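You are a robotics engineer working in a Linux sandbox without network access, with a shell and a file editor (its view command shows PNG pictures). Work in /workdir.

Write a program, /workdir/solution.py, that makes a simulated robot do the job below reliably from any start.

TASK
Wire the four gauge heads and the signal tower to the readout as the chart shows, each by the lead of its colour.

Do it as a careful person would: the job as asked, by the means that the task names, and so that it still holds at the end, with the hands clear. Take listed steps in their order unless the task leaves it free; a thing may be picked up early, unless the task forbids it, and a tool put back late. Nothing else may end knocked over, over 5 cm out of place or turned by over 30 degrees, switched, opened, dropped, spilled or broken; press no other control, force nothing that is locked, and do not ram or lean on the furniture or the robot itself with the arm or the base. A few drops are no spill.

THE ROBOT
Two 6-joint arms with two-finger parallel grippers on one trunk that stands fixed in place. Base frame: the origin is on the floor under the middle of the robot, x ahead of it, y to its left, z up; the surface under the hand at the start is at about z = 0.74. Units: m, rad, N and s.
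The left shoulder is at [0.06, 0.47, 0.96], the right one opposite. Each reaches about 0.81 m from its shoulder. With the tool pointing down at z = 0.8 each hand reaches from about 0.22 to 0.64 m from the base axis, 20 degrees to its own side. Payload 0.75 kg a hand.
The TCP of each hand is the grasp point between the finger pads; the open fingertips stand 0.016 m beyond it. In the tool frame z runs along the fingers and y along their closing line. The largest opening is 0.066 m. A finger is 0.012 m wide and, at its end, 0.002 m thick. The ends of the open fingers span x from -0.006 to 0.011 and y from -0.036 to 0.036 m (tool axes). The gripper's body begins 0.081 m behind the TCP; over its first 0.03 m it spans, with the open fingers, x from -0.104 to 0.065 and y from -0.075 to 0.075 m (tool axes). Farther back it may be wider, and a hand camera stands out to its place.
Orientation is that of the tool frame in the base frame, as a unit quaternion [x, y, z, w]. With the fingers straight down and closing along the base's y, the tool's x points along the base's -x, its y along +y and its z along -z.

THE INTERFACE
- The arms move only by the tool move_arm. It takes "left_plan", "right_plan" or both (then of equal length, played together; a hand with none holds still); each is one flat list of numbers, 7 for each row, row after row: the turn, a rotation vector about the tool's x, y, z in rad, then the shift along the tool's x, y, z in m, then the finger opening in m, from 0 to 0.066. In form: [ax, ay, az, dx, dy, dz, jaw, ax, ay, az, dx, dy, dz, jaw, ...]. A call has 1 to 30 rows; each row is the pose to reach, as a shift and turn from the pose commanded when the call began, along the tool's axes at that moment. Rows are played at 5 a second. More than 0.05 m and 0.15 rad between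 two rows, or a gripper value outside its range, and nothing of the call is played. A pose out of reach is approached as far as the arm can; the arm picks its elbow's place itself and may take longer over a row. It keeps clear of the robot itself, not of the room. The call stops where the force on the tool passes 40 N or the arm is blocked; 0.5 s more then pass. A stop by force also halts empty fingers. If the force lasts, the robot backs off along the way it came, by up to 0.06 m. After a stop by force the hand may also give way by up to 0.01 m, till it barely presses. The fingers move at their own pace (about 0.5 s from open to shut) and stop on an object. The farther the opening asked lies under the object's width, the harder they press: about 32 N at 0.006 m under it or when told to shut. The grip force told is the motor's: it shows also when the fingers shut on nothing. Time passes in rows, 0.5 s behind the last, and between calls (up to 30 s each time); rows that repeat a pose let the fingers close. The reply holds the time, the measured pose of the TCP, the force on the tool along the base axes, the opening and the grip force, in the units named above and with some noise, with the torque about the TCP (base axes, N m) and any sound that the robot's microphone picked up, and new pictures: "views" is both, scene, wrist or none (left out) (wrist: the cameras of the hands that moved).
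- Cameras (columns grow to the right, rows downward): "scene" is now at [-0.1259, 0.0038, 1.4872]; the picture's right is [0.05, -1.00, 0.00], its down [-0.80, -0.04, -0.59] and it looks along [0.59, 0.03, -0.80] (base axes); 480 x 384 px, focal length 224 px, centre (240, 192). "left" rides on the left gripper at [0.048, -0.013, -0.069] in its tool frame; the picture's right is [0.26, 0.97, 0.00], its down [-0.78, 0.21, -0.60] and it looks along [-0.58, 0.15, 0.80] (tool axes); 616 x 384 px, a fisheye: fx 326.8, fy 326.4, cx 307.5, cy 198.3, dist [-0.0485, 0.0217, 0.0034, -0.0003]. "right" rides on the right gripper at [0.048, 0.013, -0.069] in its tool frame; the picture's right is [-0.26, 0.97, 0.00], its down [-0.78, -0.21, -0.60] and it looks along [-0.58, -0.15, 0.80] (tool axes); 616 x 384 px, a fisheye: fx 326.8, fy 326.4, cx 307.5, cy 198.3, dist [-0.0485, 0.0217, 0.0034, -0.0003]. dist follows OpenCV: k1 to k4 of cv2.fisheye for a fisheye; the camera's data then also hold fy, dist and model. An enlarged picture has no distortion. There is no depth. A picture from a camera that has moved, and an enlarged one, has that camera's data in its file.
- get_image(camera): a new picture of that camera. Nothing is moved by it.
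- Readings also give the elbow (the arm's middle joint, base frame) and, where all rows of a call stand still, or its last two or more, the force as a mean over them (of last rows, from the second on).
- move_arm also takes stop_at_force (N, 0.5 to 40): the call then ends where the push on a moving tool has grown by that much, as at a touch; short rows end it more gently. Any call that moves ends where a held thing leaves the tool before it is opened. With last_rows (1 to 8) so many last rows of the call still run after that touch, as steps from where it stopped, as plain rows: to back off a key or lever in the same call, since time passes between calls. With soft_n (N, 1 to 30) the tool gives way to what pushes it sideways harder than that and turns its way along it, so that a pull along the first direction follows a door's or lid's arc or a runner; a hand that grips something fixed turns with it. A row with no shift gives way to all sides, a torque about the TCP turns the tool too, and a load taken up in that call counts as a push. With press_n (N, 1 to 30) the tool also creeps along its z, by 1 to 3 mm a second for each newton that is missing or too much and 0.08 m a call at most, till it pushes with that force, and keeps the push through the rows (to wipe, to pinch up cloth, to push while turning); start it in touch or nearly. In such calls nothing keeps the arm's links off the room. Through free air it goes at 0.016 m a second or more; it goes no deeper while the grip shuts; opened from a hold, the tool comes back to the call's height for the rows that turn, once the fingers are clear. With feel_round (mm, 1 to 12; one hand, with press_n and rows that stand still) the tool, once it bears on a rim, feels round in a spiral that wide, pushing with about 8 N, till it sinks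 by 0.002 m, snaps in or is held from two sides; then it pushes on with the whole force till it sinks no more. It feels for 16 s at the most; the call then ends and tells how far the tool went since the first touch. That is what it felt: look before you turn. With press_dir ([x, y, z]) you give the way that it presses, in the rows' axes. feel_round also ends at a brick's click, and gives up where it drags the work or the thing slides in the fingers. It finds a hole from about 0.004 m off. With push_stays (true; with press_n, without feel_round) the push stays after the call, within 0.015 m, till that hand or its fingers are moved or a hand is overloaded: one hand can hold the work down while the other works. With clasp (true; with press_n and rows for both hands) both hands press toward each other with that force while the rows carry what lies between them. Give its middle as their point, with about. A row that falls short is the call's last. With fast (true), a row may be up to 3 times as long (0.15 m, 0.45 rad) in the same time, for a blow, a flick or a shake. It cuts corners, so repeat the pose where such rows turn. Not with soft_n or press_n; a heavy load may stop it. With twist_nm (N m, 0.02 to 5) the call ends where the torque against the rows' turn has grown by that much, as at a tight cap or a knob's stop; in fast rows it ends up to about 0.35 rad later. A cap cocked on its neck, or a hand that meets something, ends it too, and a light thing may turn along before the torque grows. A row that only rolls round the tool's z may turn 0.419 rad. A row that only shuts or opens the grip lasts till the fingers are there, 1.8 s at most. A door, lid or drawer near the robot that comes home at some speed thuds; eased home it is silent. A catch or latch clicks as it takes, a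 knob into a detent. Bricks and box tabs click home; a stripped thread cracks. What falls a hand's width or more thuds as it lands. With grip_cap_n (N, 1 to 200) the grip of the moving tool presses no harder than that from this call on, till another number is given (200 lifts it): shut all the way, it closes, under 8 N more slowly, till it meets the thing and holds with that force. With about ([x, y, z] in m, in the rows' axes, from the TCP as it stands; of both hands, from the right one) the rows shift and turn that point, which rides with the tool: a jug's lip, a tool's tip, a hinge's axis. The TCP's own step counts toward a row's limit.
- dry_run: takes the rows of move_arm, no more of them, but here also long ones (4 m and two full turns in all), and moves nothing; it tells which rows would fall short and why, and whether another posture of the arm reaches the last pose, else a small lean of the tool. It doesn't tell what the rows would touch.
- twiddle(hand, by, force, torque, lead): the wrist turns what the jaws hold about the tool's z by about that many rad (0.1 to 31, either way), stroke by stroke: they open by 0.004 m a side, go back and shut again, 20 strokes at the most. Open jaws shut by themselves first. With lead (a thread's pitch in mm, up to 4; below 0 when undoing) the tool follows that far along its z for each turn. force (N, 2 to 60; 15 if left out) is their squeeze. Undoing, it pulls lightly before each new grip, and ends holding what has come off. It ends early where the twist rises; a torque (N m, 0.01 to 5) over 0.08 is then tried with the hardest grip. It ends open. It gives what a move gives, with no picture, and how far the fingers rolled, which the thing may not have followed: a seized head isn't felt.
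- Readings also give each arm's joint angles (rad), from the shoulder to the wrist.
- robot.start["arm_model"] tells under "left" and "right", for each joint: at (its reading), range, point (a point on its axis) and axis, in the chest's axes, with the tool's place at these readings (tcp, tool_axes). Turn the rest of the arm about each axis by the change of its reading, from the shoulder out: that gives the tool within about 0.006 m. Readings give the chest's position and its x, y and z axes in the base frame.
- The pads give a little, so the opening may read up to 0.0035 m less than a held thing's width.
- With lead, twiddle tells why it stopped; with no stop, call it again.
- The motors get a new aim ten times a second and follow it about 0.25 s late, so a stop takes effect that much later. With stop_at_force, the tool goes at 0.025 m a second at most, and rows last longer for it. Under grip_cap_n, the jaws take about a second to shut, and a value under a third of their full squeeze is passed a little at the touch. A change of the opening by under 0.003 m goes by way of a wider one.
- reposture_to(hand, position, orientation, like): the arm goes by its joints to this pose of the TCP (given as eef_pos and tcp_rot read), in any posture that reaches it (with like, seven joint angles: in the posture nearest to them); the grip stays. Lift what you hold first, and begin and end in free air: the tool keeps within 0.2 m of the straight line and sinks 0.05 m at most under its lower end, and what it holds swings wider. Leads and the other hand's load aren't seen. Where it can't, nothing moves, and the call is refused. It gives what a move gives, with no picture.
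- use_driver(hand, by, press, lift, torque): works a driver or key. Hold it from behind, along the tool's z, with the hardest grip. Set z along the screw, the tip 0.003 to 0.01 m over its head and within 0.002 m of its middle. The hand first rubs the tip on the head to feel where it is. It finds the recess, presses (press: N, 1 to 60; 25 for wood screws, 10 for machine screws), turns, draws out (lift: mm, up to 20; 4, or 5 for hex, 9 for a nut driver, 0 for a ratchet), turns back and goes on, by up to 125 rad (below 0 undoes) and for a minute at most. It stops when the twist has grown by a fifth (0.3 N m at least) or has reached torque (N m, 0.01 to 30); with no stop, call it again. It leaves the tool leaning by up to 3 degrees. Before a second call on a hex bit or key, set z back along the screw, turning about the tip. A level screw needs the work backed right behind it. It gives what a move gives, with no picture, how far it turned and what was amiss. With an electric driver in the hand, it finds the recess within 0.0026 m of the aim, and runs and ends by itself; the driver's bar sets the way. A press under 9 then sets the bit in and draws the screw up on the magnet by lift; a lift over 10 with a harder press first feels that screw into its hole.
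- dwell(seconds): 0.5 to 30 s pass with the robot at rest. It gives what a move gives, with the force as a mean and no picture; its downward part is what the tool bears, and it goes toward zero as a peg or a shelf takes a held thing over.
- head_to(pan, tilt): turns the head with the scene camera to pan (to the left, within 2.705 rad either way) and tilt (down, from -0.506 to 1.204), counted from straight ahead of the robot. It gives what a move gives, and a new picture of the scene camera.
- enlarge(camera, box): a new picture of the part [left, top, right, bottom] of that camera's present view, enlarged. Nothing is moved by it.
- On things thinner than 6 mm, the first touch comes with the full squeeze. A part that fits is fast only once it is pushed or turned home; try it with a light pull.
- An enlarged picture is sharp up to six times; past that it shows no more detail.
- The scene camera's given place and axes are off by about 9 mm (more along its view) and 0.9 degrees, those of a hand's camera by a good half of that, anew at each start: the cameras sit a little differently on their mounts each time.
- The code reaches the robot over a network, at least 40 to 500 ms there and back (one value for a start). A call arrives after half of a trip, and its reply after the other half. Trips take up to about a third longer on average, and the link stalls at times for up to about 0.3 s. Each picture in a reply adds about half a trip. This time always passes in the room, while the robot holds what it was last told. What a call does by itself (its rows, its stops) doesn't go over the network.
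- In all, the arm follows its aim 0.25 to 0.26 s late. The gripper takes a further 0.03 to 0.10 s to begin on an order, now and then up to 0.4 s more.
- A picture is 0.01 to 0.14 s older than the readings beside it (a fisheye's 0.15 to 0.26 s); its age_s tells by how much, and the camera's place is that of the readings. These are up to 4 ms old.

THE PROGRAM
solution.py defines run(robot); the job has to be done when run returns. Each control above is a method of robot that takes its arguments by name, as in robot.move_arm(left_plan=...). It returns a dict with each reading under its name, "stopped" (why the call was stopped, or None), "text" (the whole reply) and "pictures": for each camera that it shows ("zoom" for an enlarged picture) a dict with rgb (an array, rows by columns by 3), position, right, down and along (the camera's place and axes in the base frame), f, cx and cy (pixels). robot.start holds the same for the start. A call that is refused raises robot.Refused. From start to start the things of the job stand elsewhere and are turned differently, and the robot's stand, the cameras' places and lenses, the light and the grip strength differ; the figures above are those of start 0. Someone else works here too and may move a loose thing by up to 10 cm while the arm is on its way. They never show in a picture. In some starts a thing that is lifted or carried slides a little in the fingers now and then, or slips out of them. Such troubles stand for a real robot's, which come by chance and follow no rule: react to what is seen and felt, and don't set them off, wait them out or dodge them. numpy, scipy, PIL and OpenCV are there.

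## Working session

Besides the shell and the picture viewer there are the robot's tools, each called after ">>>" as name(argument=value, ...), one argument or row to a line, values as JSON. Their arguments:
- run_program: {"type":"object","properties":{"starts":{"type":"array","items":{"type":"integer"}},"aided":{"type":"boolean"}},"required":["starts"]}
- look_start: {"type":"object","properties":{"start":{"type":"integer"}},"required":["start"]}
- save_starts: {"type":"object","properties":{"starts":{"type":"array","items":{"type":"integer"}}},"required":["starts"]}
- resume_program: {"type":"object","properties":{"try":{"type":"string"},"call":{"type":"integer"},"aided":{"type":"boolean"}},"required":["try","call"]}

Start 0 reads:
time_s: 0.0
left_eef_pos: [0.3399, 0.0936, 1.0134]
left_tcp_rot: [0.004, 1.0, 0.005, -0.004]
left_force: [0.6, -0.3, 0.9]
left_torque: [0.03, 0.02, -0.02]
left_opening: 0.0659
left_gripper_force: 0.1
left_joint angles: [0.93, 0.401, 0.0, 1.169, 0.002, 1.585, 0.923]
left_elbow: [0.163, 0.3321, 1.2131]
right_eef_pos: [0.2991, -0.1888, 1.1056]
right_tcp_rot: [-0.002, 1.0, -0.006, -0.003]
right_force: [0.2, 0.6, 0.2]
right_torque: [-0.03, 0.03, 0.03]
right_opening: 0.0659
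right_gripper_force: 0.0
right_joint angles: [0.867, 0.054, 0.0, 1.353, -0.002, 1.749, 0.862]
right_elbow: [0.109, -0.4119, 1.256]
chest position: [-0.0001, -0.0, 0.9601]
chest axes: [[1.0, -0.0002, 0.0], [0.0002, 1.0, 0.0], [0.0, 0.0, 1.0]]
head pan, tilt: [0.047, 0.934]
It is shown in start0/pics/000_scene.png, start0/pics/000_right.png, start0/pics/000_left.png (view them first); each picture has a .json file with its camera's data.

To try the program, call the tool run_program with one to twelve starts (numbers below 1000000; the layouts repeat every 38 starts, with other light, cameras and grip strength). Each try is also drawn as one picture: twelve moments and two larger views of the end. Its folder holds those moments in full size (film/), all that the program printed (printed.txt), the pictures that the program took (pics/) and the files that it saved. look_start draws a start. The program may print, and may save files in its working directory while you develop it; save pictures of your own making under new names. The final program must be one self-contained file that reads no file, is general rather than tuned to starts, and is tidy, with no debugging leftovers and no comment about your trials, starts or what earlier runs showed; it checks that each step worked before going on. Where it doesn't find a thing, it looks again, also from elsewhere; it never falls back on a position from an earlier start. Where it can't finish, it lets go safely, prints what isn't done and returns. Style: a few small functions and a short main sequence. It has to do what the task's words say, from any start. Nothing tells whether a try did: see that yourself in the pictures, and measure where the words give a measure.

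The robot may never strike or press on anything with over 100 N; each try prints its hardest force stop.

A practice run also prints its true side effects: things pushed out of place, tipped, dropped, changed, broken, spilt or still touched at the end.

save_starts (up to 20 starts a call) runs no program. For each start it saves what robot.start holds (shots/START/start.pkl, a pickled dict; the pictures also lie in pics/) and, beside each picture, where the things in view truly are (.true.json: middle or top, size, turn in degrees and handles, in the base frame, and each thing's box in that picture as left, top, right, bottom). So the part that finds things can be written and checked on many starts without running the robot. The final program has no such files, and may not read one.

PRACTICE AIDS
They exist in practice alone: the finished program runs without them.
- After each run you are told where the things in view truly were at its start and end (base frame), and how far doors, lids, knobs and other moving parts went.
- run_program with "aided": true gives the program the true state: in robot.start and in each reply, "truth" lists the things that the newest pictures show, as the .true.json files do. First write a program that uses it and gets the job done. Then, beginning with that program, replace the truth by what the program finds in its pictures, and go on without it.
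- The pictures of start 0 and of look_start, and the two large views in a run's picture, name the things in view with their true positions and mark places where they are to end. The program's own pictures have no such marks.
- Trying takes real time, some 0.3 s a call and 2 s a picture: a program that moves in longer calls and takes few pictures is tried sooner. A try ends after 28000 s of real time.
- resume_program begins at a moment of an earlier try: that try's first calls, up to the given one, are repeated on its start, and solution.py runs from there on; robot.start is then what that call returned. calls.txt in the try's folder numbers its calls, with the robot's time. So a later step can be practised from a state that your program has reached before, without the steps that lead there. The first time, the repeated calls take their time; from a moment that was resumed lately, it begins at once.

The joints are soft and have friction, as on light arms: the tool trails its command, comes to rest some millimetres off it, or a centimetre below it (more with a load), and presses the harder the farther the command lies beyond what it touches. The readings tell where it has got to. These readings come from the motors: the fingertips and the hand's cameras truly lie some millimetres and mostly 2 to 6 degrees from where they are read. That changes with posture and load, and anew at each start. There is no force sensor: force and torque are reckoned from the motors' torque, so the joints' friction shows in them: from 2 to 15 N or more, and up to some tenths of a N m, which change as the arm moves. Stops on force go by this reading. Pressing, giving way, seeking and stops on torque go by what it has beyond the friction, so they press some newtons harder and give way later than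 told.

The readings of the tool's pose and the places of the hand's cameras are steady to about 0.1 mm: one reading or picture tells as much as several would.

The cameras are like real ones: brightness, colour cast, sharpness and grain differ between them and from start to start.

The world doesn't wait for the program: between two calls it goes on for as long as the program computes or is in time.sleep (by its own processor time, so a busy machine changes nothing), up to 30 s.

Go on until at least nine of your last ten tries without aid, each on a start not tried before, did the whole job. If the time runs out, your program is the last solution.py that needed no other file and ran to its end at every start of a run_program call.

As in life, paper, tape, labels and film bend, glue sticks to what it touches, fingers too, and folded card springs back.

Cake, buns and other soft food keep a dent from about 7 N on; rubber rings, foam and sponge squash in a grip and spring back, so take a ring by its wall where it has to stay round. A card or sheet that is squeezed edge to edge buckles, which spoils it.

```bash
cd /workdir; ls -laR . | head -50; cat start0/pics/*.json; nproc; free -g; python3 -c "import cv2, scipy, numpy; print(cv2.__version__, scipy.__version__, numpy.__version__)"
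```

```text
.:
total 16
drwxr-xr-x  4 agent agent 4096 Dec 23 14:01 .
drwxr-xr-x 22 root  root  4096 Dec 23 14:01 ..
drwxr-xr-x  2 agent agent 4096 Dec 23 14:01 pics
drwxr-xr-x  3 agent agent 4096 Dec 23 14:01 start0

./pics:
total 8
drwxr-xr-x 2 agent agent 4096 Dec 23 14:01 .
drwxr-xr-x 4 agent agent 4096 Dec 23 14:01 ..

./start0:
total 12
drwxr-xr-x 3 agent agent 4096 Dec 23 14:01 .
drwxr-xr-x 4 agent agent 4096 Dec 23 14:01 ..
drwxr-xr-x 2 agent agent 4096 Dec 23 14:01 pics

./start0/pics:
total 960
drwxr-xr-x 2 agent agent   4096 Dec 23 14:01 .
drwxr-xr-x 3 agent agent   4096 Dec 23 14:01 ..
-rw-r--r-- 1 agent agent    274 Jan  1  1970 000_left.json
-rw-r--r-- 1 agent agent 299497 Jan  1  1970 000_left.png
-rw-r--r-- 1 agent agent    277 Jan  1  1970 000_right.json
-rw-r--r-- 1 agent agent 368445 Jan  1  1970 000_right.png
-rw-r--r-- 1 agent agent    199 Jan  1  1970 000_scene.json
-rw-r--r-- 1 agent agent 287032 Jan  1  1970 000_scene.png
{"position": [0.2917, 0.0802, 1.0833], "right": [-0.2514, 0.9678, 0.0123], "down": [0.7821, 0.1957, 0.5917], "along": [0.5702, 0.1583, -0.8061], "f": 326.8, "cx": 307.5, "cy": 198.3, "fy": 326.4, "dist": [-0.0485, 0.0217, 0.0034, -0.0003], "model": "fisheye", "age_s": 0.23}{"position": [0.2527, -0.1751, 1.1749], "right": [0.2514, 0.9678, -0.0124], "down": [0.781, -0.1953, 0.5933], "along": [0.5718, -0.1588, -0.8049], "f": 326.8, "cx": 307.5, "cy": 198.3, "fy": 326.4, "dist": [-0.0485, 0.0217, 0.0034, -0.0003], "model": "fisheye", "age_s": 0.184}{"position": [-0.1259, 0.0038, 1.4872], "right": [0.0464, -0.9989, 0.0], "down": [-0.8035, -0.0373, -0.5942], "along": [0.5935, 0.0276, -0.8043], "f": 224.0, "cx": 240.0, "cy": 192.0, "age_s": 0.019}2
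               total        used        free      shared  buff/cache   available
Mem:               3           0           3           0           0           3
Swap:              0           0           0
4.12.0 1.16.1 2.3.5
```

View /workdir/start0/pics/000_scene.png

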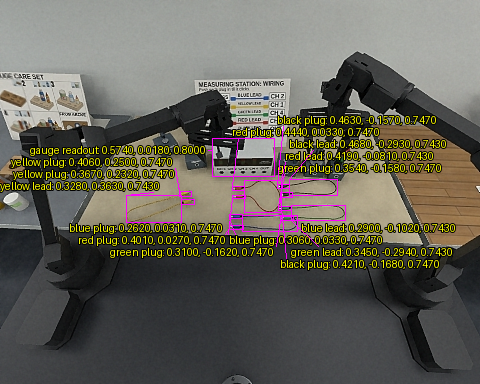

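View /workdir/start0/pics/000_right.png

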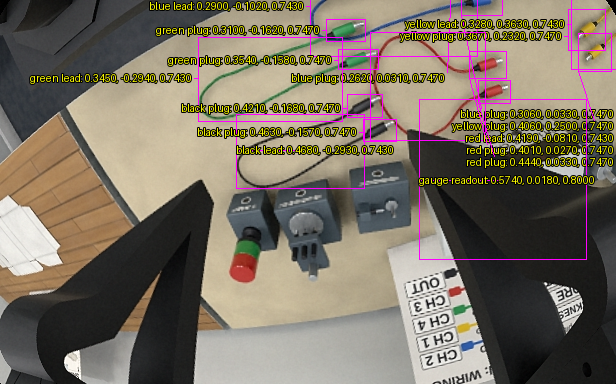

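View /workdir/start0/pics/000_left.png

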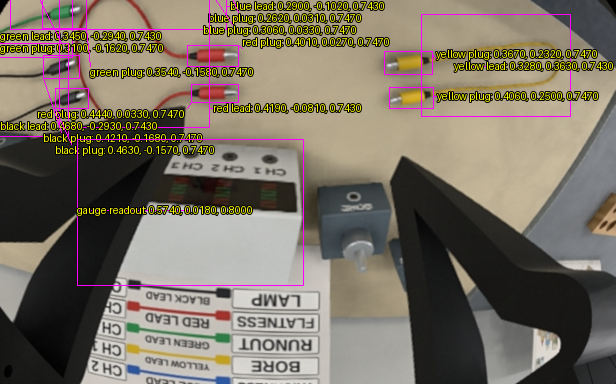

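>>> save_starts(
  starts=[0,1,2,3,4,5,6,7,8,9,10,11],
)

```text
shots/0: start.pkl, pics/000_scene.true.json, pics/000_right.true.json, pics/000_left.true.json
shots/1: start.pkl, pics/000_scene.true.json, pics/000_right.true.json, pics/000_left.true.json
shots/2: start.pkl, pics/000_scene.true.json, pics/000_right.true.json, pics/000_left.true.json
shots/3: start.pkl, pics/000_scene.true.json, pics/000_right.true.json, pics/000_left.true.json
shots/4: start.pkl, pics/000_scene.true.json, pics/000_right.true.json, pics/000_left.true.json
shots/5: start.pkl, pics/000_scene.true.json, pics/000_right.true.json, pics/000_left.true.json
shots/6: start.pkl, pics/000_scene.true.json, pics/000_right.true.json, pics/000_left.true.json
shots/7: start.pkl, pics/000_scene.true.json, pics/000_right.true.json, pics/000_left.true.json
shots/8: start.pkl, pics/000_scene.true.json, pics/000_right.true.json, pics/000_left.true.json
shots/9: start.pkl, pics/000_scene.true.json, pics/000_right.true.json, pics/000_left.true.json
shots/10: start.pkl, pics/000_scene.true.json, pics/000_right.true.json, pics/000_left.true.json
shots/11: start.pkl, pics/000_scene.true.json, pics/000_right.true.json, pics/000_left.true.json
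```

>>> look_start(
  start=1,
)

```text
time_s: 0.0
left_eef_pos: [0.2741, 0.0909, 1.0655]
left_tcp_rot: [0.002, 1.0, 0.008, -0.004]
left_force: [-0.6, -0.2, -0.2]
left_torque: [0.03, 0.0, 0.0]
left_opening: 0.0659
left_gripper_force: 0.0
left_joint angles: [1.056, 0.283, 0.0, 1.175, 0.0, 1.702, 1.052]
left_elbow: [0.129, 0.347, 1.231]
right_eef_pos: [0.3717, -0.1887, 1.0138]
right_tcp_rot: [-0.002, 1.0, -0.005, -0.005]
right_force: [0.8, -0.2, -0.3]
right_torque: [-0.03, 0.02, 0.04]
right_opening: 0.0659
right_gripper_force: 0.0
right_joint angles: [0.733, 0.222, 0.0, 1.435, 0.0, 1.499, 0.728]
right_elbow: [0.152, -0.387, 1.2393]
chest position: [0.0001, 0.0001, 0.96]
chest axes: [[1.0, -0.0002, 0.0], [0.0002, 1.0, 0.0], [0.0, 0.0, 1.0]]
head pan, tilt: [0.07, 0.819]
pictures: runs/002_start1/pics/000_scene.png, runs/002_start1/pics/000_right.png, runs/002_start1/pics/000_left.png
```

```bash
cd /workdir; cat shots/0/pics/000_scene.true.json; echo; python3 -c "
import pickle
d=pickle.load(open('shots/0/start.pkl','rb'))
for k,v in d.items():
    if k=='pictures':
        for c,p in v.items(): print(c,{a:(b.shape if a=='rgb' else b) for a,b in p.items()})
    else: print(k,v)
"; ls shots/0/pics
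```

```text
{"time_s": 0.0, "things": [{"name": "blue lead", "centre": [0.29, -0.102, 0.743], "corners": [[0.311, -0.194, 0.742], [0.307, 0.009, 0.747], [0.263, 0.008, 0.747], [0.274, -0.193, 0.742]], "top_z": 0.747, "box": [242, 215, 297, 231]}, {"name": "blue plug", "centre": [0.262, 0.031, 0.747], "size": [0.015, 0.015, 0.051], "yaw": 175.0, "tilt": 90, "foot_top_z": [0.74, 0.755], "box": [229, 225, 243, 229]}, {"name": "blue plug", "centre": [0.306, 0.033, 0.747], "size": [0.015, 0.015, 0.051], "yaw": 26.0, "tilt": 90, "foot_top_z": [0.74, 0.755], "box": [229, 214, 242, 218]}, {"name": "yellow lead", "centre": [0.328, 0.363, 0.743], "corners": [[0.396, 0.272, 0.747], [0.305, 0.456, 0.742], [0.271, 0.44, 0.742], [0.357, 0.253, 0.747]], "top_z": 0.747, "box": [126, 195, 181, 222]}, {"name": "yellow plug", "centre": [0.367, 0.232, 0.747], "size": [0.015, 0.015, 0.051], "yaw": 30.0, "tilt": 90, "foot_top_z": [0.74, 0.755], "box": [181, 199, 194, 204]}, {"name": "yellow plug", "centre": [0.406, 0.25, 0.747], "size": [0.015, 0.015, 0.051], "yaw": -157.0, "tilt": 90, "foot_top_z": [0.74, 0.755], "box": [179, 191, 191, 196]}, {"name": "green lead", "centre": [0.345, -0.294, 0.743], "corners": [[0.371, -0.383, 0.742], [0.356, -0.181, 0.747], [0.312, -0.186, 0.747], [0.332, -0.386, 0.742]], "top_z": 0.747, "box": [291, 205, 345, 220]}, {"name": "green plug", "centre": [0.31, -0.162, 0.747], "size": [0.015, 0.015, 0.051], "yaw": 177.0, "tilt": 90, "foot_top_z": [0.74, 0.755], "box": [280, 216, 293, 220]}, {"name": "green plug", "centre": [0.354, -0.158, 0.747], "size": [0.015, 0.015, 0.051], "yaw": 15.0, "tilt": 90, "foot_top_z": [0.74, 0.755], "box": [278, 206, 291, 210]}, {"name": "red lead", "centre": [0.419, -0.081, 0.743], "corners": [[0.496, -0.095, 0.742], [0.447, 0.009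, 0.747], [0.338, -0.088, 0.742], [0.39, -0.144, 0.742]], "top_z": 0.747, "box": [244, 180, 281, 212]}, {"name": "red plug", "centre": [0.401, 0.027, 0.747], "size": [0.015, 0.015, 0.051], "yaw": -176.0, "tilt": 90, "foot_top_z": [0.74, 0.755], "box": [232, 195, 245, 198]}, {"name": "red plug", "centre": [0.444, 0.033, 0.747], "size": [0.015, 0.015, 0.051], "yaw": 177.0, "tilt": 90, "foot_top_z": [0.74, 0.755], "box": [232, 186, 244, 190]}, {"name": "black lead", "centre": [0.468, -0.293, 0.743], "corners": [[0.505, -0.372, 0.742], [0.469, -0.18, 0.747], [0.427, -0.191, 0.747], [0.453, -0.379, 0.742]], "top_z": 0.747, "box": [289, 179, 337, 195]}, {"name": "black plug", "centre": [0.421, -0.168, 0.747], "size": [0.015, 0.015, 0.051], "yaw": -171.0, "tilt": 90, "foot_top_z": [0.74, 0.755], "box": [280, 192, 292, 197]}, {"name": "black plug", "centre": [0.463, -0.157, 0.747], "size": [0.015, 0.015, 0.051], "yaw": 17.0, "tilt": 90, "foot_top_z": [0.74, 0.755], "box": [277, 184, 289, 188]}, {"name": "gauge readout", "centre": [0.574, 0.018, 0.8], "size": [0.25, 0.12, 0.12], "yaw": -86.0, "tilt": 0, "foot_top_z": [0.74, 0.86], "box": [212, 138, 274, 176]}]}
stopped None
text time_s: 0.0
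left_eef_pos: [0.3399, 0.0936, 1.0134]
left_tcp_rot: [0.004, 1.0, 0.005, -0.004]
left_force: [0.6, -0.3, 0.9]
left_torque: [0.03, 0.02, -0.02]
left_opening: 0.0659
left_gripper_force: 0.1
left_joint angles: [0.93, 0.401, 0.0, 1.169, 0.002, 1.585, 0.923]
left_elbow: [0.163, 0.3321, 1.2131]
right_eef_pos: [0.2991, -0.1888, 1.1056]
right_tcp_rot: [-0.002, 1.0, -0.006, -0.003]
right_force: [0.2, 0.6, 0.2]
right_torque: [-0.03, 0.03, 0.03]
right_opening: 0.0659
right_gripper_force: 0.0
right_joint angles: [0.867, 0.054, 0.0, 1.353, -0.002, 1.749, 0.862]
right_elbow: [0.109, -0.4119, 1.256]
chest position: [-0.0001, -0.0, 0.9601]
chest axes: [[1.0, -0.0002, 0.0], [0.0002, 1.0, 0.0], [0.0, 0.0, 1.0]]
head pan, tilt: [0.047, 0.934]
time_s 0.0
left_eef_pos [0.3399, 0.0936, 1.0134]
left_tcp_rot [0.004, 1.0, 0.005, -0.004]
left_force [0.6, -0.3, 0.9]
left_torque [0.03, 0.02, -0.02]
left_opening 0.0659
left_gripper_force 0.1
left_joint angles [0.93, 0.401, 0.0, 1.169, 0.002, 1.585, 0.923]
left_elbow [0.163, 0.3321, 1.2131]
right_eef_pos [0.2991, -0.1888, 1.1056]
right_tcp_rot [-0.002, 1.0, -0.006, -0.003]
right_force [0.2, 0.6, 0.2]
right_torque [-0.03, 0.03, 0.03]
right_opening 0.0659
right_gripper_force 0.0
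right_joint angles [0.867, 0.054, 0.0, 1.353, -0.002, 1.749, 0.862]
right_elbow [0.109, -0.4119, 1.256]
chest position [-0.0001, -0.0, 0.9601]
chest axes [[1.0, -0.0002, 0.0], [0.0002, 1.0, 0.0], [0.0, 0.0, 1.0]]
head pan, tilt [0.047, 0.934]
scene {'position': array([-0.1259,  0.0038,  1.4872]), 'right': array([ 0.0464, -0.9989,  0.    ]), 'down': array([-0.8035, -0.0373, -0.5942]), 'along': array([ 0.5935,  0.0276, -0.8043]), 'f': 224.0, 'cx': 240.0, 'cy': 192.0, 'age_s': 0.019, 'rgb': (384, 480, 3)}
right {'position': array([ 0.2527, -0.1751,  1.1749]), 'right': array([ 0.2514,  0.9678, -0.0124]), 'down': array([ 0.781 , -0.1953,  0.5933]), 'along': array([ 0.5718, -0.1588, -0.8049]), 'f': 326.8, 'cx': 307.5, 'cy': 198.3, 'fy': 326.4, 'dist': array([-0.0485,  0.0217,  0.0034, -0.0003]), 'model': 'fisheye', 'age_s': 0.184, 'rgb': (384, 616, 3)}
left {'position': array([0.2917, 0.0802, 1.0833]), 'right': array([-0.2514,  0.9678,  0.0123]), 'down': array([0.7821, 0.1957, 0.5917]), 'along': array([ 0.5702,  0.1583, -0.8061]), 'f': 326.8, 'cx': 307.5, 'cy': 198.3, 'fy': 326.4, 'dist': array([-0.0485,  0.0217,  0.0034, -0.0003]), 'model': 'fisheye', 'age_s': 0.23, 'rgb': (384, 616, 3)}
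arm_model {'left': {'at': [0.93061, 0.40073, 0.0, 1.16937, 0.00192, 1.58528, 0.92345], 'range': [[-3.05433, 3.05433], [-1.81514, 1.22173], [0.0, 0.0], [0.03491, 3.10669], [-3.05433, 3.05433], [-1.8326, 2.19911], [-3.05433, 3.05433]], 'point': [[0.06, 0.47, -0.0481], [0.06, 0.47, 0.0], [0.06, 0.47, 0.0], [0.1627, 0.3322, 0.253], [0.2821, 0.1718, 0.2531], [0.3419, 0.0916, 0.2532], [0.3409, 0.0926, 0.1484]], 'axis': [[0.0, 0.0, -1.0], [0.802, 0.5974, 0.0], [0.0, 0.0, 0.0], [0.802, 0.5974, 0.0], [-0.5974, 0.802, -0.0006], [0.802, 0.5974, -0.002], [0.0099, -0.0099, 0.9999]], 'slides': [False, False, False, False, False, False, False], 'tcp': [0.34, 0.0936, 0.0534], 'tool_axes': [[-0.9999, 0.0063, 0.0091], [0.0064, 0.9999, 0.0099], [-0.0091, 0.0099, -0.9999]]}, 'right': {'at': [0.86725, 0.0548, 0.0, 1.35176, -0.00122, 1.74917, 0.86307], 'range': [[-3.05433, 3.05433], [-1.81514, 1.22173], [0.0, 0.0], [0.03491, 3.10669], [-3.05433, 3.05433], [-1.8326, 2.19911], [-3.05433, 3.05433]], 'point': [[0.06, -0.47, -0.048], [0.06, -0.47, 0.0], [0.06, -0.47, 0.0], [0.1091, -0.4121, 0.2963], [0.2367, -0.2617, 0.329], [0.3006, -0.1864, 0.3453], [0.2997, -0.1876, 0.2406]], 'axis': [[0.0, 0.0, 1.0], [-0.7626, 0.6469, 0.0], [0.0, 0.0, 0.0], [-0.7626, 0.6469, 0.0], [0.6382, 0.7523, 0.1635], [-0.7624, 0.6471, -0.0013], [-0.0082, -0.0116, -0.9999]], 'slides': [False, False, False, False, False, False, False], 'tcp': [0.299, -0.1887, 0.1456], 'tool_axes': [[-1.0, -0.0032, 0.0074], [-0.0033, 0.9999, -0.0116], [-0.0074, -0.0116, -0.9999]]}}
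000_left.json
000_left.png
000_left.true.json
000_right.json
000_right.png
000_right.true.json
000_scene.json
000_scene.png
000_scene.true.json
```

```bash
cd /workdir; mkdir -p tmp; python3 -c "
import pickle, numpy as np
from PIL import Image
ims=[pickle.load(open(f'shots/{i}/start.pkl','rb'))['pictures']['scene']['rgb'] for i in range(12)]
Image.fromarray(np.vstack([np.hstack(ims[r*4:r*4+4]) for r in range(3)])).save('tmp/all.png')
"
```

```text
(no output)
```

View /workdir/tmp/all.png

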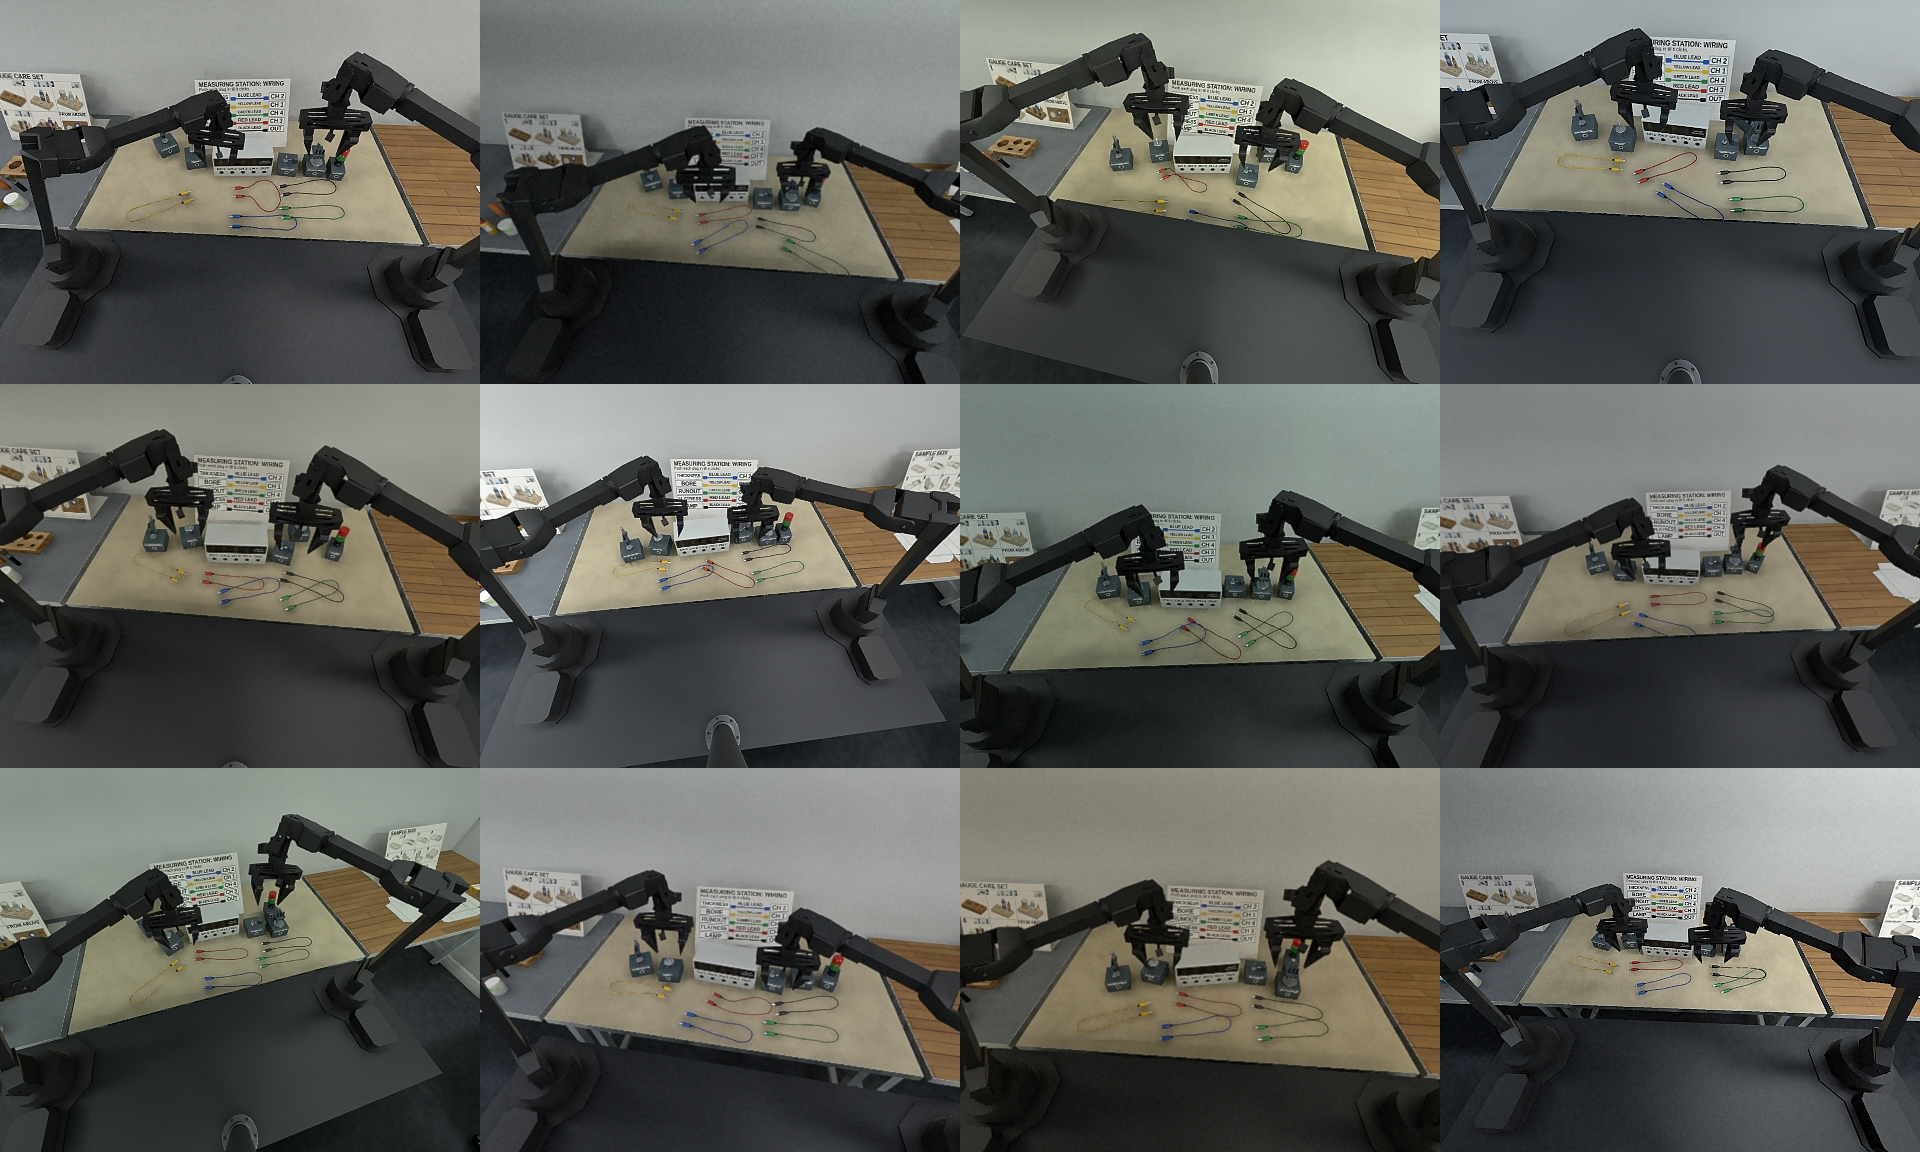

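```bash
cd /workdir; cat > solution.py <<'EOF'
import numpy as np, pickle
from scipy.spatial.transform import Rotation as R

def run(robot):
    s = robot.start
    print([m for m in dir(robot) if not m.startswith('_')])
    plans = {}
    for h, sg in (('left', 1), ('right', -1)):
        p = np.array(s[h + '_eef_pos']); r = R.from_quat(s[h + '_tcp_rot'])
        goal = np.array([0.30, sg * 0.52, 1.05])
        d = r.inv().apply(goal - p)
        rows = []
        for i in range(1, 15):
            rows += [0, 0, 0, *(d * i / 14), 0.066]
        plans[h + '_plan'] = [float(v) for v in rows]
    o = robot.move_arm(**plans, views='both')
    print(o['text'])
    print(o.keys())
    print(o.get('truth'))
    for box in ([190, 70, 300, 150], [205, 130, 285, 190], [140, 120, 220, 184], [272, 125, 362, 195], [220,175,300,239]):
        o = robot.enlarge(camera='scene', box=box)
        print(o['text'])
        print({k: (v.shape if k == 'rgb' else v) for k, v in o['pictures']['zoom'].items()})
    o = robot.enlarge(camera='left', box=[200, 100, 400, 300])
    print({k: (v.shape if k == 'rgb' else v) for k, v in o['pictures']['zoom'].items()})
    o = robot.enlarge(camera='left', box=[0, 0, 616, 384])
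    print({k: (v.shape if k == 'rgb' else v) for k, v in o['pictures']['zoom'].items()})
EOF
```

```text
(no output)
```

>>> run_program(
  starts=[0],
  aided=true,
)

```text
start 0: the program ran to its end; ended at 6 s after 8 calls; force stops 0; side effects: none; picture: runs/003_start0/film.png
truly, at the start (base frame, m): blue lead middle [0.29, -0.102, 0.743]; blue plug middle [0.262, 0.031, 0.747], turned 175.0 degrees; blue plug middle [0.306, 0.033, 0.747], turned 26.0 degrees; yellow lead middle [0.328, 0.363, 0.743]; yellow plug middle [0.367, 0.232, 0.747], turned 30.0 degrees; yellow plug middle [0.406, 0.25, 0.747], turned -157.0 degrees; green lead middle [0.345, -0.294, 0.743]; green plug middle [0.31, -0.162, 0.747], turned 177.0 degrees; green plug middle [0.354, -0.158, 0.747], turned 15.0 degrees; red lead middle [0.419, -0.081, 0.743]; red plug middle [0.401, 0.027, 0.747], turned -176.0 degrees; red plug middle [0.444, 0.033, 0.747], turned 177.0 degrees; black lead middle [0.468, -0.293, 0.743]; black plug middle [0.421, -0.168, 0.747], turned -171.0 degrees; black plug middle [0.463, -0.157, 0.747], turned 17.0 degrees; gauge readout middle [0.574, 0.018, 0.8], turned -86.0 degrees
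truly, at the end (base frame, m): blue lead middle [0.29, -0.102, 0.743]; blue plug middle [0.262, 0.031, 0.747], turned 175.0 degrees; blue plug middle [0.306, 0.033, 0.747], turned 26.0 degrees; yellow lead middle [0.328, 0.363, 0.743]; yellow plug middle [0.367, 0.232, 0.747], turned 30.0 degrees; yellow plug middle [0.406, 0.25, 0.747], turned -157.0 degrees; green lead middle [0.345, -0.294, 0.743]; green plug middle [0.31, -0.162, 0.747], turned 177.0 degrees; green plug middle [0.354, -0.158, 0.747], turned 15.0 degrees; red lead middle [0.419, -0.081, 0.743]; red plug middle [0.401, 0.027, 0.747], turned -176.0 degrees; red plug middle [0.444, 0.033, 0.747], turned 177.0 degrees; black lead middle [0.468, -0.293, 0.743]; black plug middle [0.421, -0.168, 0.747], turned -171.0 degrees; black plug middle [0.463, -0.157, 0.747], turned 17.0 degrees; signal tower middle [0.556, -0.391, 0.814], turned -96.0 degrees
 -0.379, 0.742]], 'top_z': 0.747}, {'name': 'black plug', 'centre': [0.421, -0.168, 0.747], 'size': [0.015, 0.015, 0.051], 'yaw': -171.0, 'tilt': 90, 'foot_top_z': [0.74, 0.755]}, {'name': 'black plug', 'centre': [0.463, -0.157, 0.747], 'size': [0.015, 0.015, 0.051], 'yaw': 17.0, 'tilt': 90, 'foot_top_z': [0.74, 0.755]}, {'name': 'signal tower', 'centre': [0.556, -0.391, 0.814], 'size': [0.06, 0.09, 0.148], 'yaw': -96.0, 'tilt': 0, 'foot_top_z': [0.74, 0.888]}]
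4.36 times; it has an f, cx and cy of its own
{'position': array([-0.1259,  0.0038,  1.4872]), 'right': array([ 0.0466, -0.9989,  0.    ]), 'down': array([-0.8035, -0.0375, -0.5942]), 'along': array([ 0.5935,  0.0277, -0.8043]), 'f': 977.5, 'cx': 218.2, 'cy': 549.8, 'age_s': 0.04, 'rgb': (384, 480, 3)}
6.00 times; it has an f, cx and cy of its own
{'position': array([-0.1259,  0.0038,  1.4872]), 'right': array([ 0.0466, -0.9989,  0.    ]), 'down': array([-0.8035, -0.0375, -0.5942]), 'along': array([ 0.5935,  0.0277, -0.8043]), 'f': 1344.1, 'cx': 210.0, 'cy': 384.0, 'age_s': 0.03, 'rgb': (384, 480, 3)}
6.00 times; it has an f, cx and cy of its own
{'position': array([-0.1259,  0.0038,  1.4872]), 'right': array([ 0.0466, -0.9989,  0.    ]), 'down': array([-0.8035, -0.0375, -0.5942]), 'along': array([ 0.5935,  0.0277, -0.8043]), 'f': 1344.1, 'cx': 600.0, 'cy': 432.0, 'age_s': 0.017, 'rgb': (384, 480, 3)}
5.33 times; it has an f, cx and cy of its own
{'position': array([-0.1259,  0.0038,  1.4872]), 'right': array([ 0.0466, -0.9989,  0.    ]), 'down': array([-0.8035, -0.0375, -0.5942]), 'along': array([ 0.5935,  0.0277, -0.8043]), 'f': 1194.8, 'cx': -170.7, 'cy': 362.7, 'age_s': 0.037, 'rgb': (384, 480, 3)}
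6.00 times; it has an f, cx and cy of its own
{'position': array([-0.1259,  0.0038,  1.4872]), 'right': array([ 0.0466, -0.9989,  0.    ]), 'down': array([-0.8035, -0.0375, -0.5942]), 'along': array([ 0.5935,  0.0277, -0.8043]), 'f': 1344.1, 'cx': 120.0, 'cy': 102.0, 'age_s': 0.027, 'rgb': (384, 480, 3)}
{'position': array([0.2521, 0.5071, 1.1168]), 'right': array([-0.2532,  0.9674, -0.0064]), 'down': array([0.7828, 0.2088, 0.5862]), 'along': array([ 0.5684,  0.1434, -0.8101]), 'f': 927.2, 'cx': 332.7, 'cy': 302.2, 'age_s': 0.225, 'rgb': (616, 616, 3)}
{'position': array([0.252 , 0.5071, 1.1168]), 'right': array([-0.2533,  0.9674, -0.0064]), 'down': array([0.7828, 0.2089, 0.5862]), 'along': array([ 0.5684,  0.1434, -0.8102]), 'f': 143.6, 'cx': 307.8, 'cy': 307.8, 'age_s': 0.245, 'rgb': (616, 616, 3)}
```

```bash
cd /workdir; ls -R runs/003_start0; cat runs/003_start0/calls.txt; head -c 5000 runs/003_start0/printed.txt
```

```text
runs/003_start0:
calls.txt
film
film.png
pics
printed.txt
solution.py

runs/003_start0/film:
00_0s.png
01_0s.png
02_0s.png
03_3s.png
04_3s.png
05_3s.png
06_3s.png
07_3s.png
08_3s.png
09_6s.png
10_6s.png
11_6s.png

runs/003_start0/pics:
000_left.json
000_left.png
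000_right.json
000_right.png
000_scene.json
000_scene.png
001_left.json
001_left.png
001_right.json
001_right.png
001_scene.json
001_scene.png
002_zoom.json
002_zoom.png
003_zoom.json
003_zoom.png
004_zoom.json
004_zoom.png
005_zoom.json
005_zoom.png
006_zoom.json
006_zoom.png
007_zoom.json
007_zoom.png
008_zoom.json
008_zoom.png
1 3.4 s move_arm
2 3.9 s enlarge
3 4.2 s enlarge
4 4.5 s enlarge
5 4.8 s enlarge
6 5.1 s enlarge
7 5.5 s enlarge
8 5.8 s enlarge
['Refused', 'start']
time_s: 3.4
left_eef_pos: [0.3003, 0.5186, 1.0465]
left_tcp_rot: [0.002, 1.0, -0.005, -0.005]
left_force: [3.0, 1.7, 0.0]
left_torque: [0.05, -0.1, 0.05]
left_opening: 0.0659
left_gripper_force: 0.1
left_joint angles: [-0.206, -0.367, 0.0, 1.988, 0.007, 1.534, -0.211]
left_elbow: [0.0092, 0.4591, 1.2609]
right_eef_pos: [0.298, -0.5188, 1.0511]
right_tcp_rot: [0.0, 1.0, 0.003, 0.001]
right_force: [0.0, 0.9, 1.2]
right_torque: [0.06, 0.08, -0.05]
right_opening: 0.0659
right_gripper_force: 0.0
right_joint angles: [-0.206, -0.382, 0.0, 1.986, 0.005, 1.539, -0.208]
right_elbow: [0.004, -0.458, 1.2609]
left joints allow a turn about the tool's z of: [2.793, -3.142]
right joints allow a turn about the tool's z of: [3.142, -2.793]
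chest position: [-0.0001, -0.0, 0.9601]
chest axes: [[1.0, 0.0, 0.0], [0.0, 1.0, 0.0], [0.0, 0.0, 1.0]]
head pan, tilt: [0.047, 0.934]
dict_keys(['stopped', 'text', 'time_s', 'left_eef_pos', 'left_tcp_rot', 'left_force', 'left_torque', 'left_opening', 'left_gripper_force', 'left_joint angles', 'left_elbow', 'right_eef_pos', 'right_tcp_rot', 'right_force', 'right_torque', 'right_opening', 'right_gripper_force', 'right_joint angles', 'right_elbow', "left joints allow a turn about the tool's z of", "right joints allow a turn about the tool's z of", 'chest position', 'chest axes', 'head pan, tilt', 'truth', 'pictures'])
[{'name': 'blue lead', 'centre': [0.29, -0.102, 0.743], 'corners': [[0.311, -0.194, 0.742], [0.307, 0.009, 0.747], [0.263, 0.008, 0.747], [0.274, -0.193, 0.742]], 'top_z': 0.747}, {'name': 'blue plug', 'centre': [0.262, 0.031, 0.747], 'size': [0.015, 0.015, 0.051], 'yaw': 175.0, 'tilt': 90, 'foot_top_z': [0.74, 0.755]}, {'name': 'blue plug', 'centre': [0.306, 0.033, 0.747], 'size': [0.015, 0.015, 0.051], 'yaw': 26.0, 'tilt': 90, 'foot_top_z': [0.74, 0.755]}, {'name': 'yellow lead', 'centre': [0.328, 0.363, 0.743], 'corners': [[0.396, 0.272, 0.747], [0.305, 0.456, 0.742], [0.271, 0.44, 0.742], [0.357, 0.253, 0.747]], 'top_z': 0.747}, {'name': 'yellow plug', 'centre': [0.367, 0.232, 0.747], 'size': [0.015, 0.015, 0.051], 'yaw': 30.0, 'tilt': 90, 'foot_top_z': [0.74, 0.755]}, {'name': 'yellow plug', 'centre': [0.406, 0.25, 0.747], 'size': [0.015, 0.015, 0.051], 'yaw': -157.0, 'tilt': 90, 'foot_top_z': [0.74, 0.755]}, {'name': 'green lead', 'centre': [0.345, -0.294, 0.743], 'corners': [[0.371, -0.383, 0.742], [0.356, -0.181, 0.747], [0.312, -0.186, 0.747], [0.332, -0.386, 0.742]], 'top_z': 0.747}, {'name': 'green plug', 'centre': [0.31, -0.162, 0.747], 'size': [0.015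, 0.015, 0.051], 'yaw': 177.0, 'tilt': 90, 'foot_top_z': [0.74, 0.755]}, {'name': 'green plug', 'centre': [0.354, -0.158, 0.747], 'size': [0.015, 0.015, 0.051], 'yaw': 15.0, 'tilt': 90, 'foot_top_z': [0.74, 0.755]}, {'name': 'red lead', 'centre': [0.419, -0.081, 0.743], 'corners': [[0.496, -0.095, 0.742], [0.447, 0.009, 0.747], [0.338, -0.088, 0.742], [0.39, -0.144, 0.742]], 'top_z': 0.747}, {'name': 'red plug', 'centre': [0.401, 0.027, 0.747], 'size': [0.015, 0.015, 0.051], 'yaw': -176.0, 'tilt': 90, 'foot_top_z': [0.74, 0.755]}, {'name': 'red plug', 'centre': [0.444, 0.033, 0.747], 'size': [0.015, 0.015, 0.051], 'yaw': 177.0, 'tilt': 90, 'foot_top_z': [0.74, 0.755]}, {'name': 'black lead', 'centre': [0.468, -0.293, 0.743], 'corners': [[0.505, -0.372, 0.742], [0.469, -0.18, 0.747], [0.427, -0.191, 0.747], [0.453, -0.379, 0.742]], 'top_z': 0.747}, {'name': 'black plug', 'centre': [0.421, -0.168, 0.747], 'size': [0.015, 0.015, 0.051], 'yaw': -171.0, 'tilt': 90, 'foot_top_z': [0.74, 0.755]}, {'name': 'black plug', 'centre': [0.463, -0.157, 0.747], 'size': [0.015, 0.015, 0.051], 'yaw': 17.0, 'tilt': 90, 'foot_top_z': [0.74, 0.755]}, {'name': 'signal tower', 'centre': [0.556, -0.391, 0.814], 'size': [0.06, 0.09, 0.148], 'yaw': -96.0, 'tilt': 0, 'foot_top_z': [0.74, 0.888]}]
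4.36 times; it has an f, cx and cy of its own
{'position': array([-0.1259,  0.0038,  1.4872]), 'right': array([ 0.0466, -0.9989,  0.    ]), 'down': array([-0.8035, -0.0375, -0.5942]), 'along': array([ 0.5935,  0.0277, -0.8043]), 'f': 977.5, 'cx': 218.2, 'cy': 549.8, 'age_s': 0.04, 'rgb': (384, 480, 3)}
6.00 times; it has an f, cx and cy of its own
{'position': array([-0.1259,  0.0038,  1.4872]), 'right': array([ 0.0466, -0.9989,  0.    ]), 'down': array([-0.8035, -0.0375, -0.5942]), 'along': array([ 0.5935,  0.0277, -0.8043]), 'f': 1344.1, 'cx': 210.0, 'cy': 384.0, 'age_s': 0.03, 'rgb': (384, 480, 3)}
6.00 times; it has an f, cx and cy of its own
{'position': array([-0.1259,  0.0038,  1.4872]), 'right': array([ 0.0466, -0.9989,  0.    ]), 'down': array([-0.8035, -0.0375, -0.5942]), 'along': array([ 0.5935,  0.0277, -0.8043]), 'f': 1344.1, 'cx': 600.0, 'cy': 432.0, 'age_s': 0.017, 'rgb': (384, 480, 3)}
5.33 times; it has an f, cx and cy of its own
{'position': array([-0.1259,  0.0038,  1.4872]), 'right': array([ 0.0466, -0.9989,  0.    ]), 'down': array([-0.8035, -0.0375, -0.5942]), 'along': array([ 0.5935,  0.0277, -0.8043]), 'f': 1
```

View /workdir/runs/003_start0/film.png

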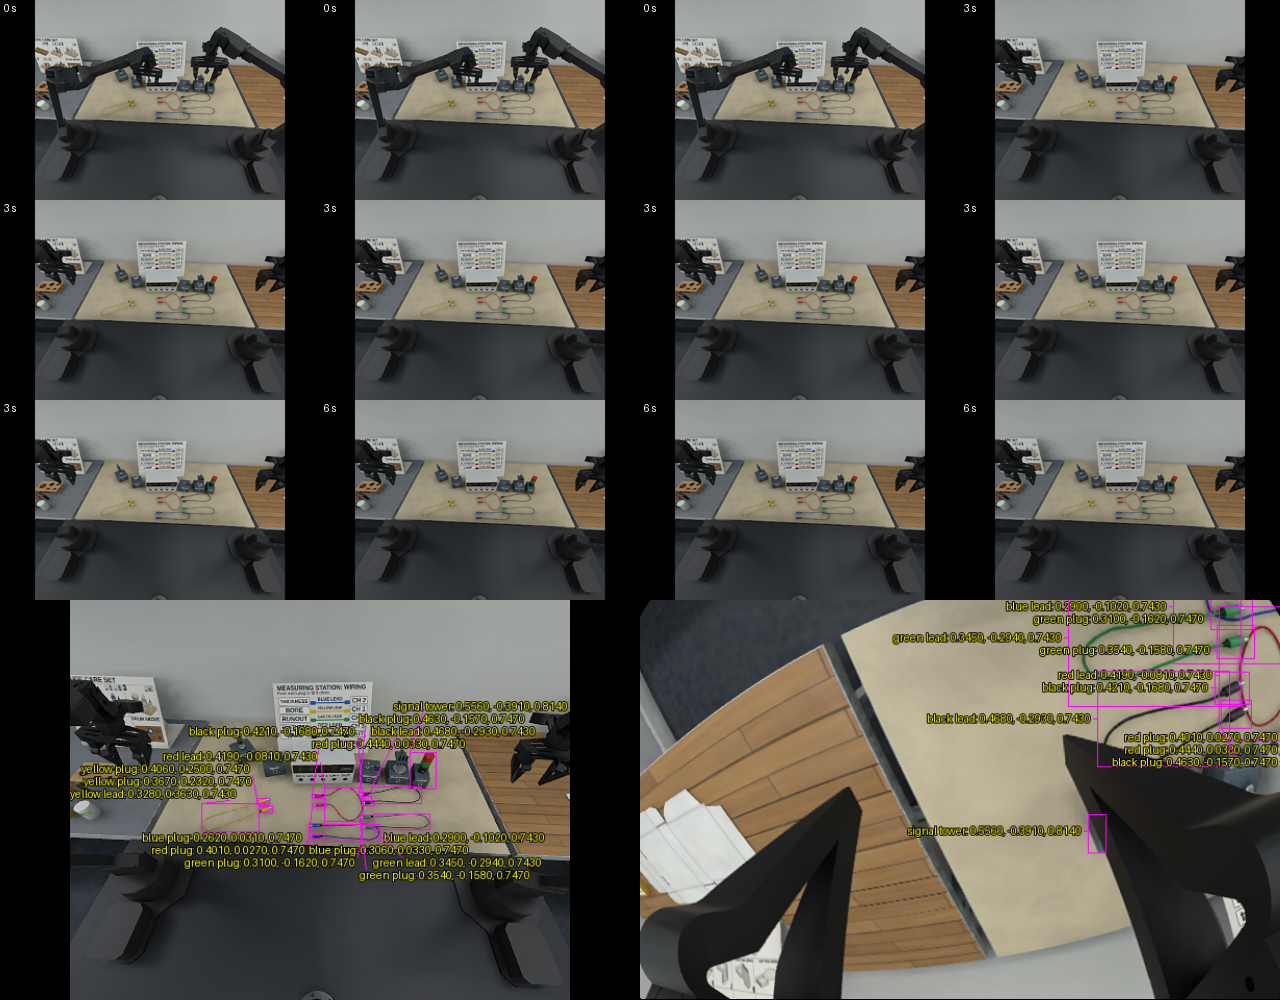

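```bash
cd /workdir; cat > mont.py <<'EOF'
import sys, numpy as np
from PIL import Image
def mont(files, out, cols=3, scale=1.0):
    ims=[Image.open(f).convert('RGB') if isinstance(f,str) else Image.fromarray(f) for f in files]
    ims=[i.resize((int(i.width*scale),int(i.height*scale)),Image.LANCZOS) for i in ims]
    w=max(i.width for i in ims); h=max(i.height for i in ims)
    rows=(len(ims)+cols-1)//cols
    M=Image.new('RGB',(w*min(cols,len(ims)),h*rows))
    for k,i in enumerate(ims): M.paste(i,((k%cols)*w,(k//cols)*h))
    M.save(out)
if __name__=='__main__':
    mont(sys.argv[4:],sys.argv[1],int(sys.argv[2]),float(sys.argv[3]))
EOF
python3 mont.py tmp/m.png 3 1.2 runs/003_start0/pics/00[2-6]_zoom.png runs/003_start0/pics/001_scene.png
```

```text
(no output)
```

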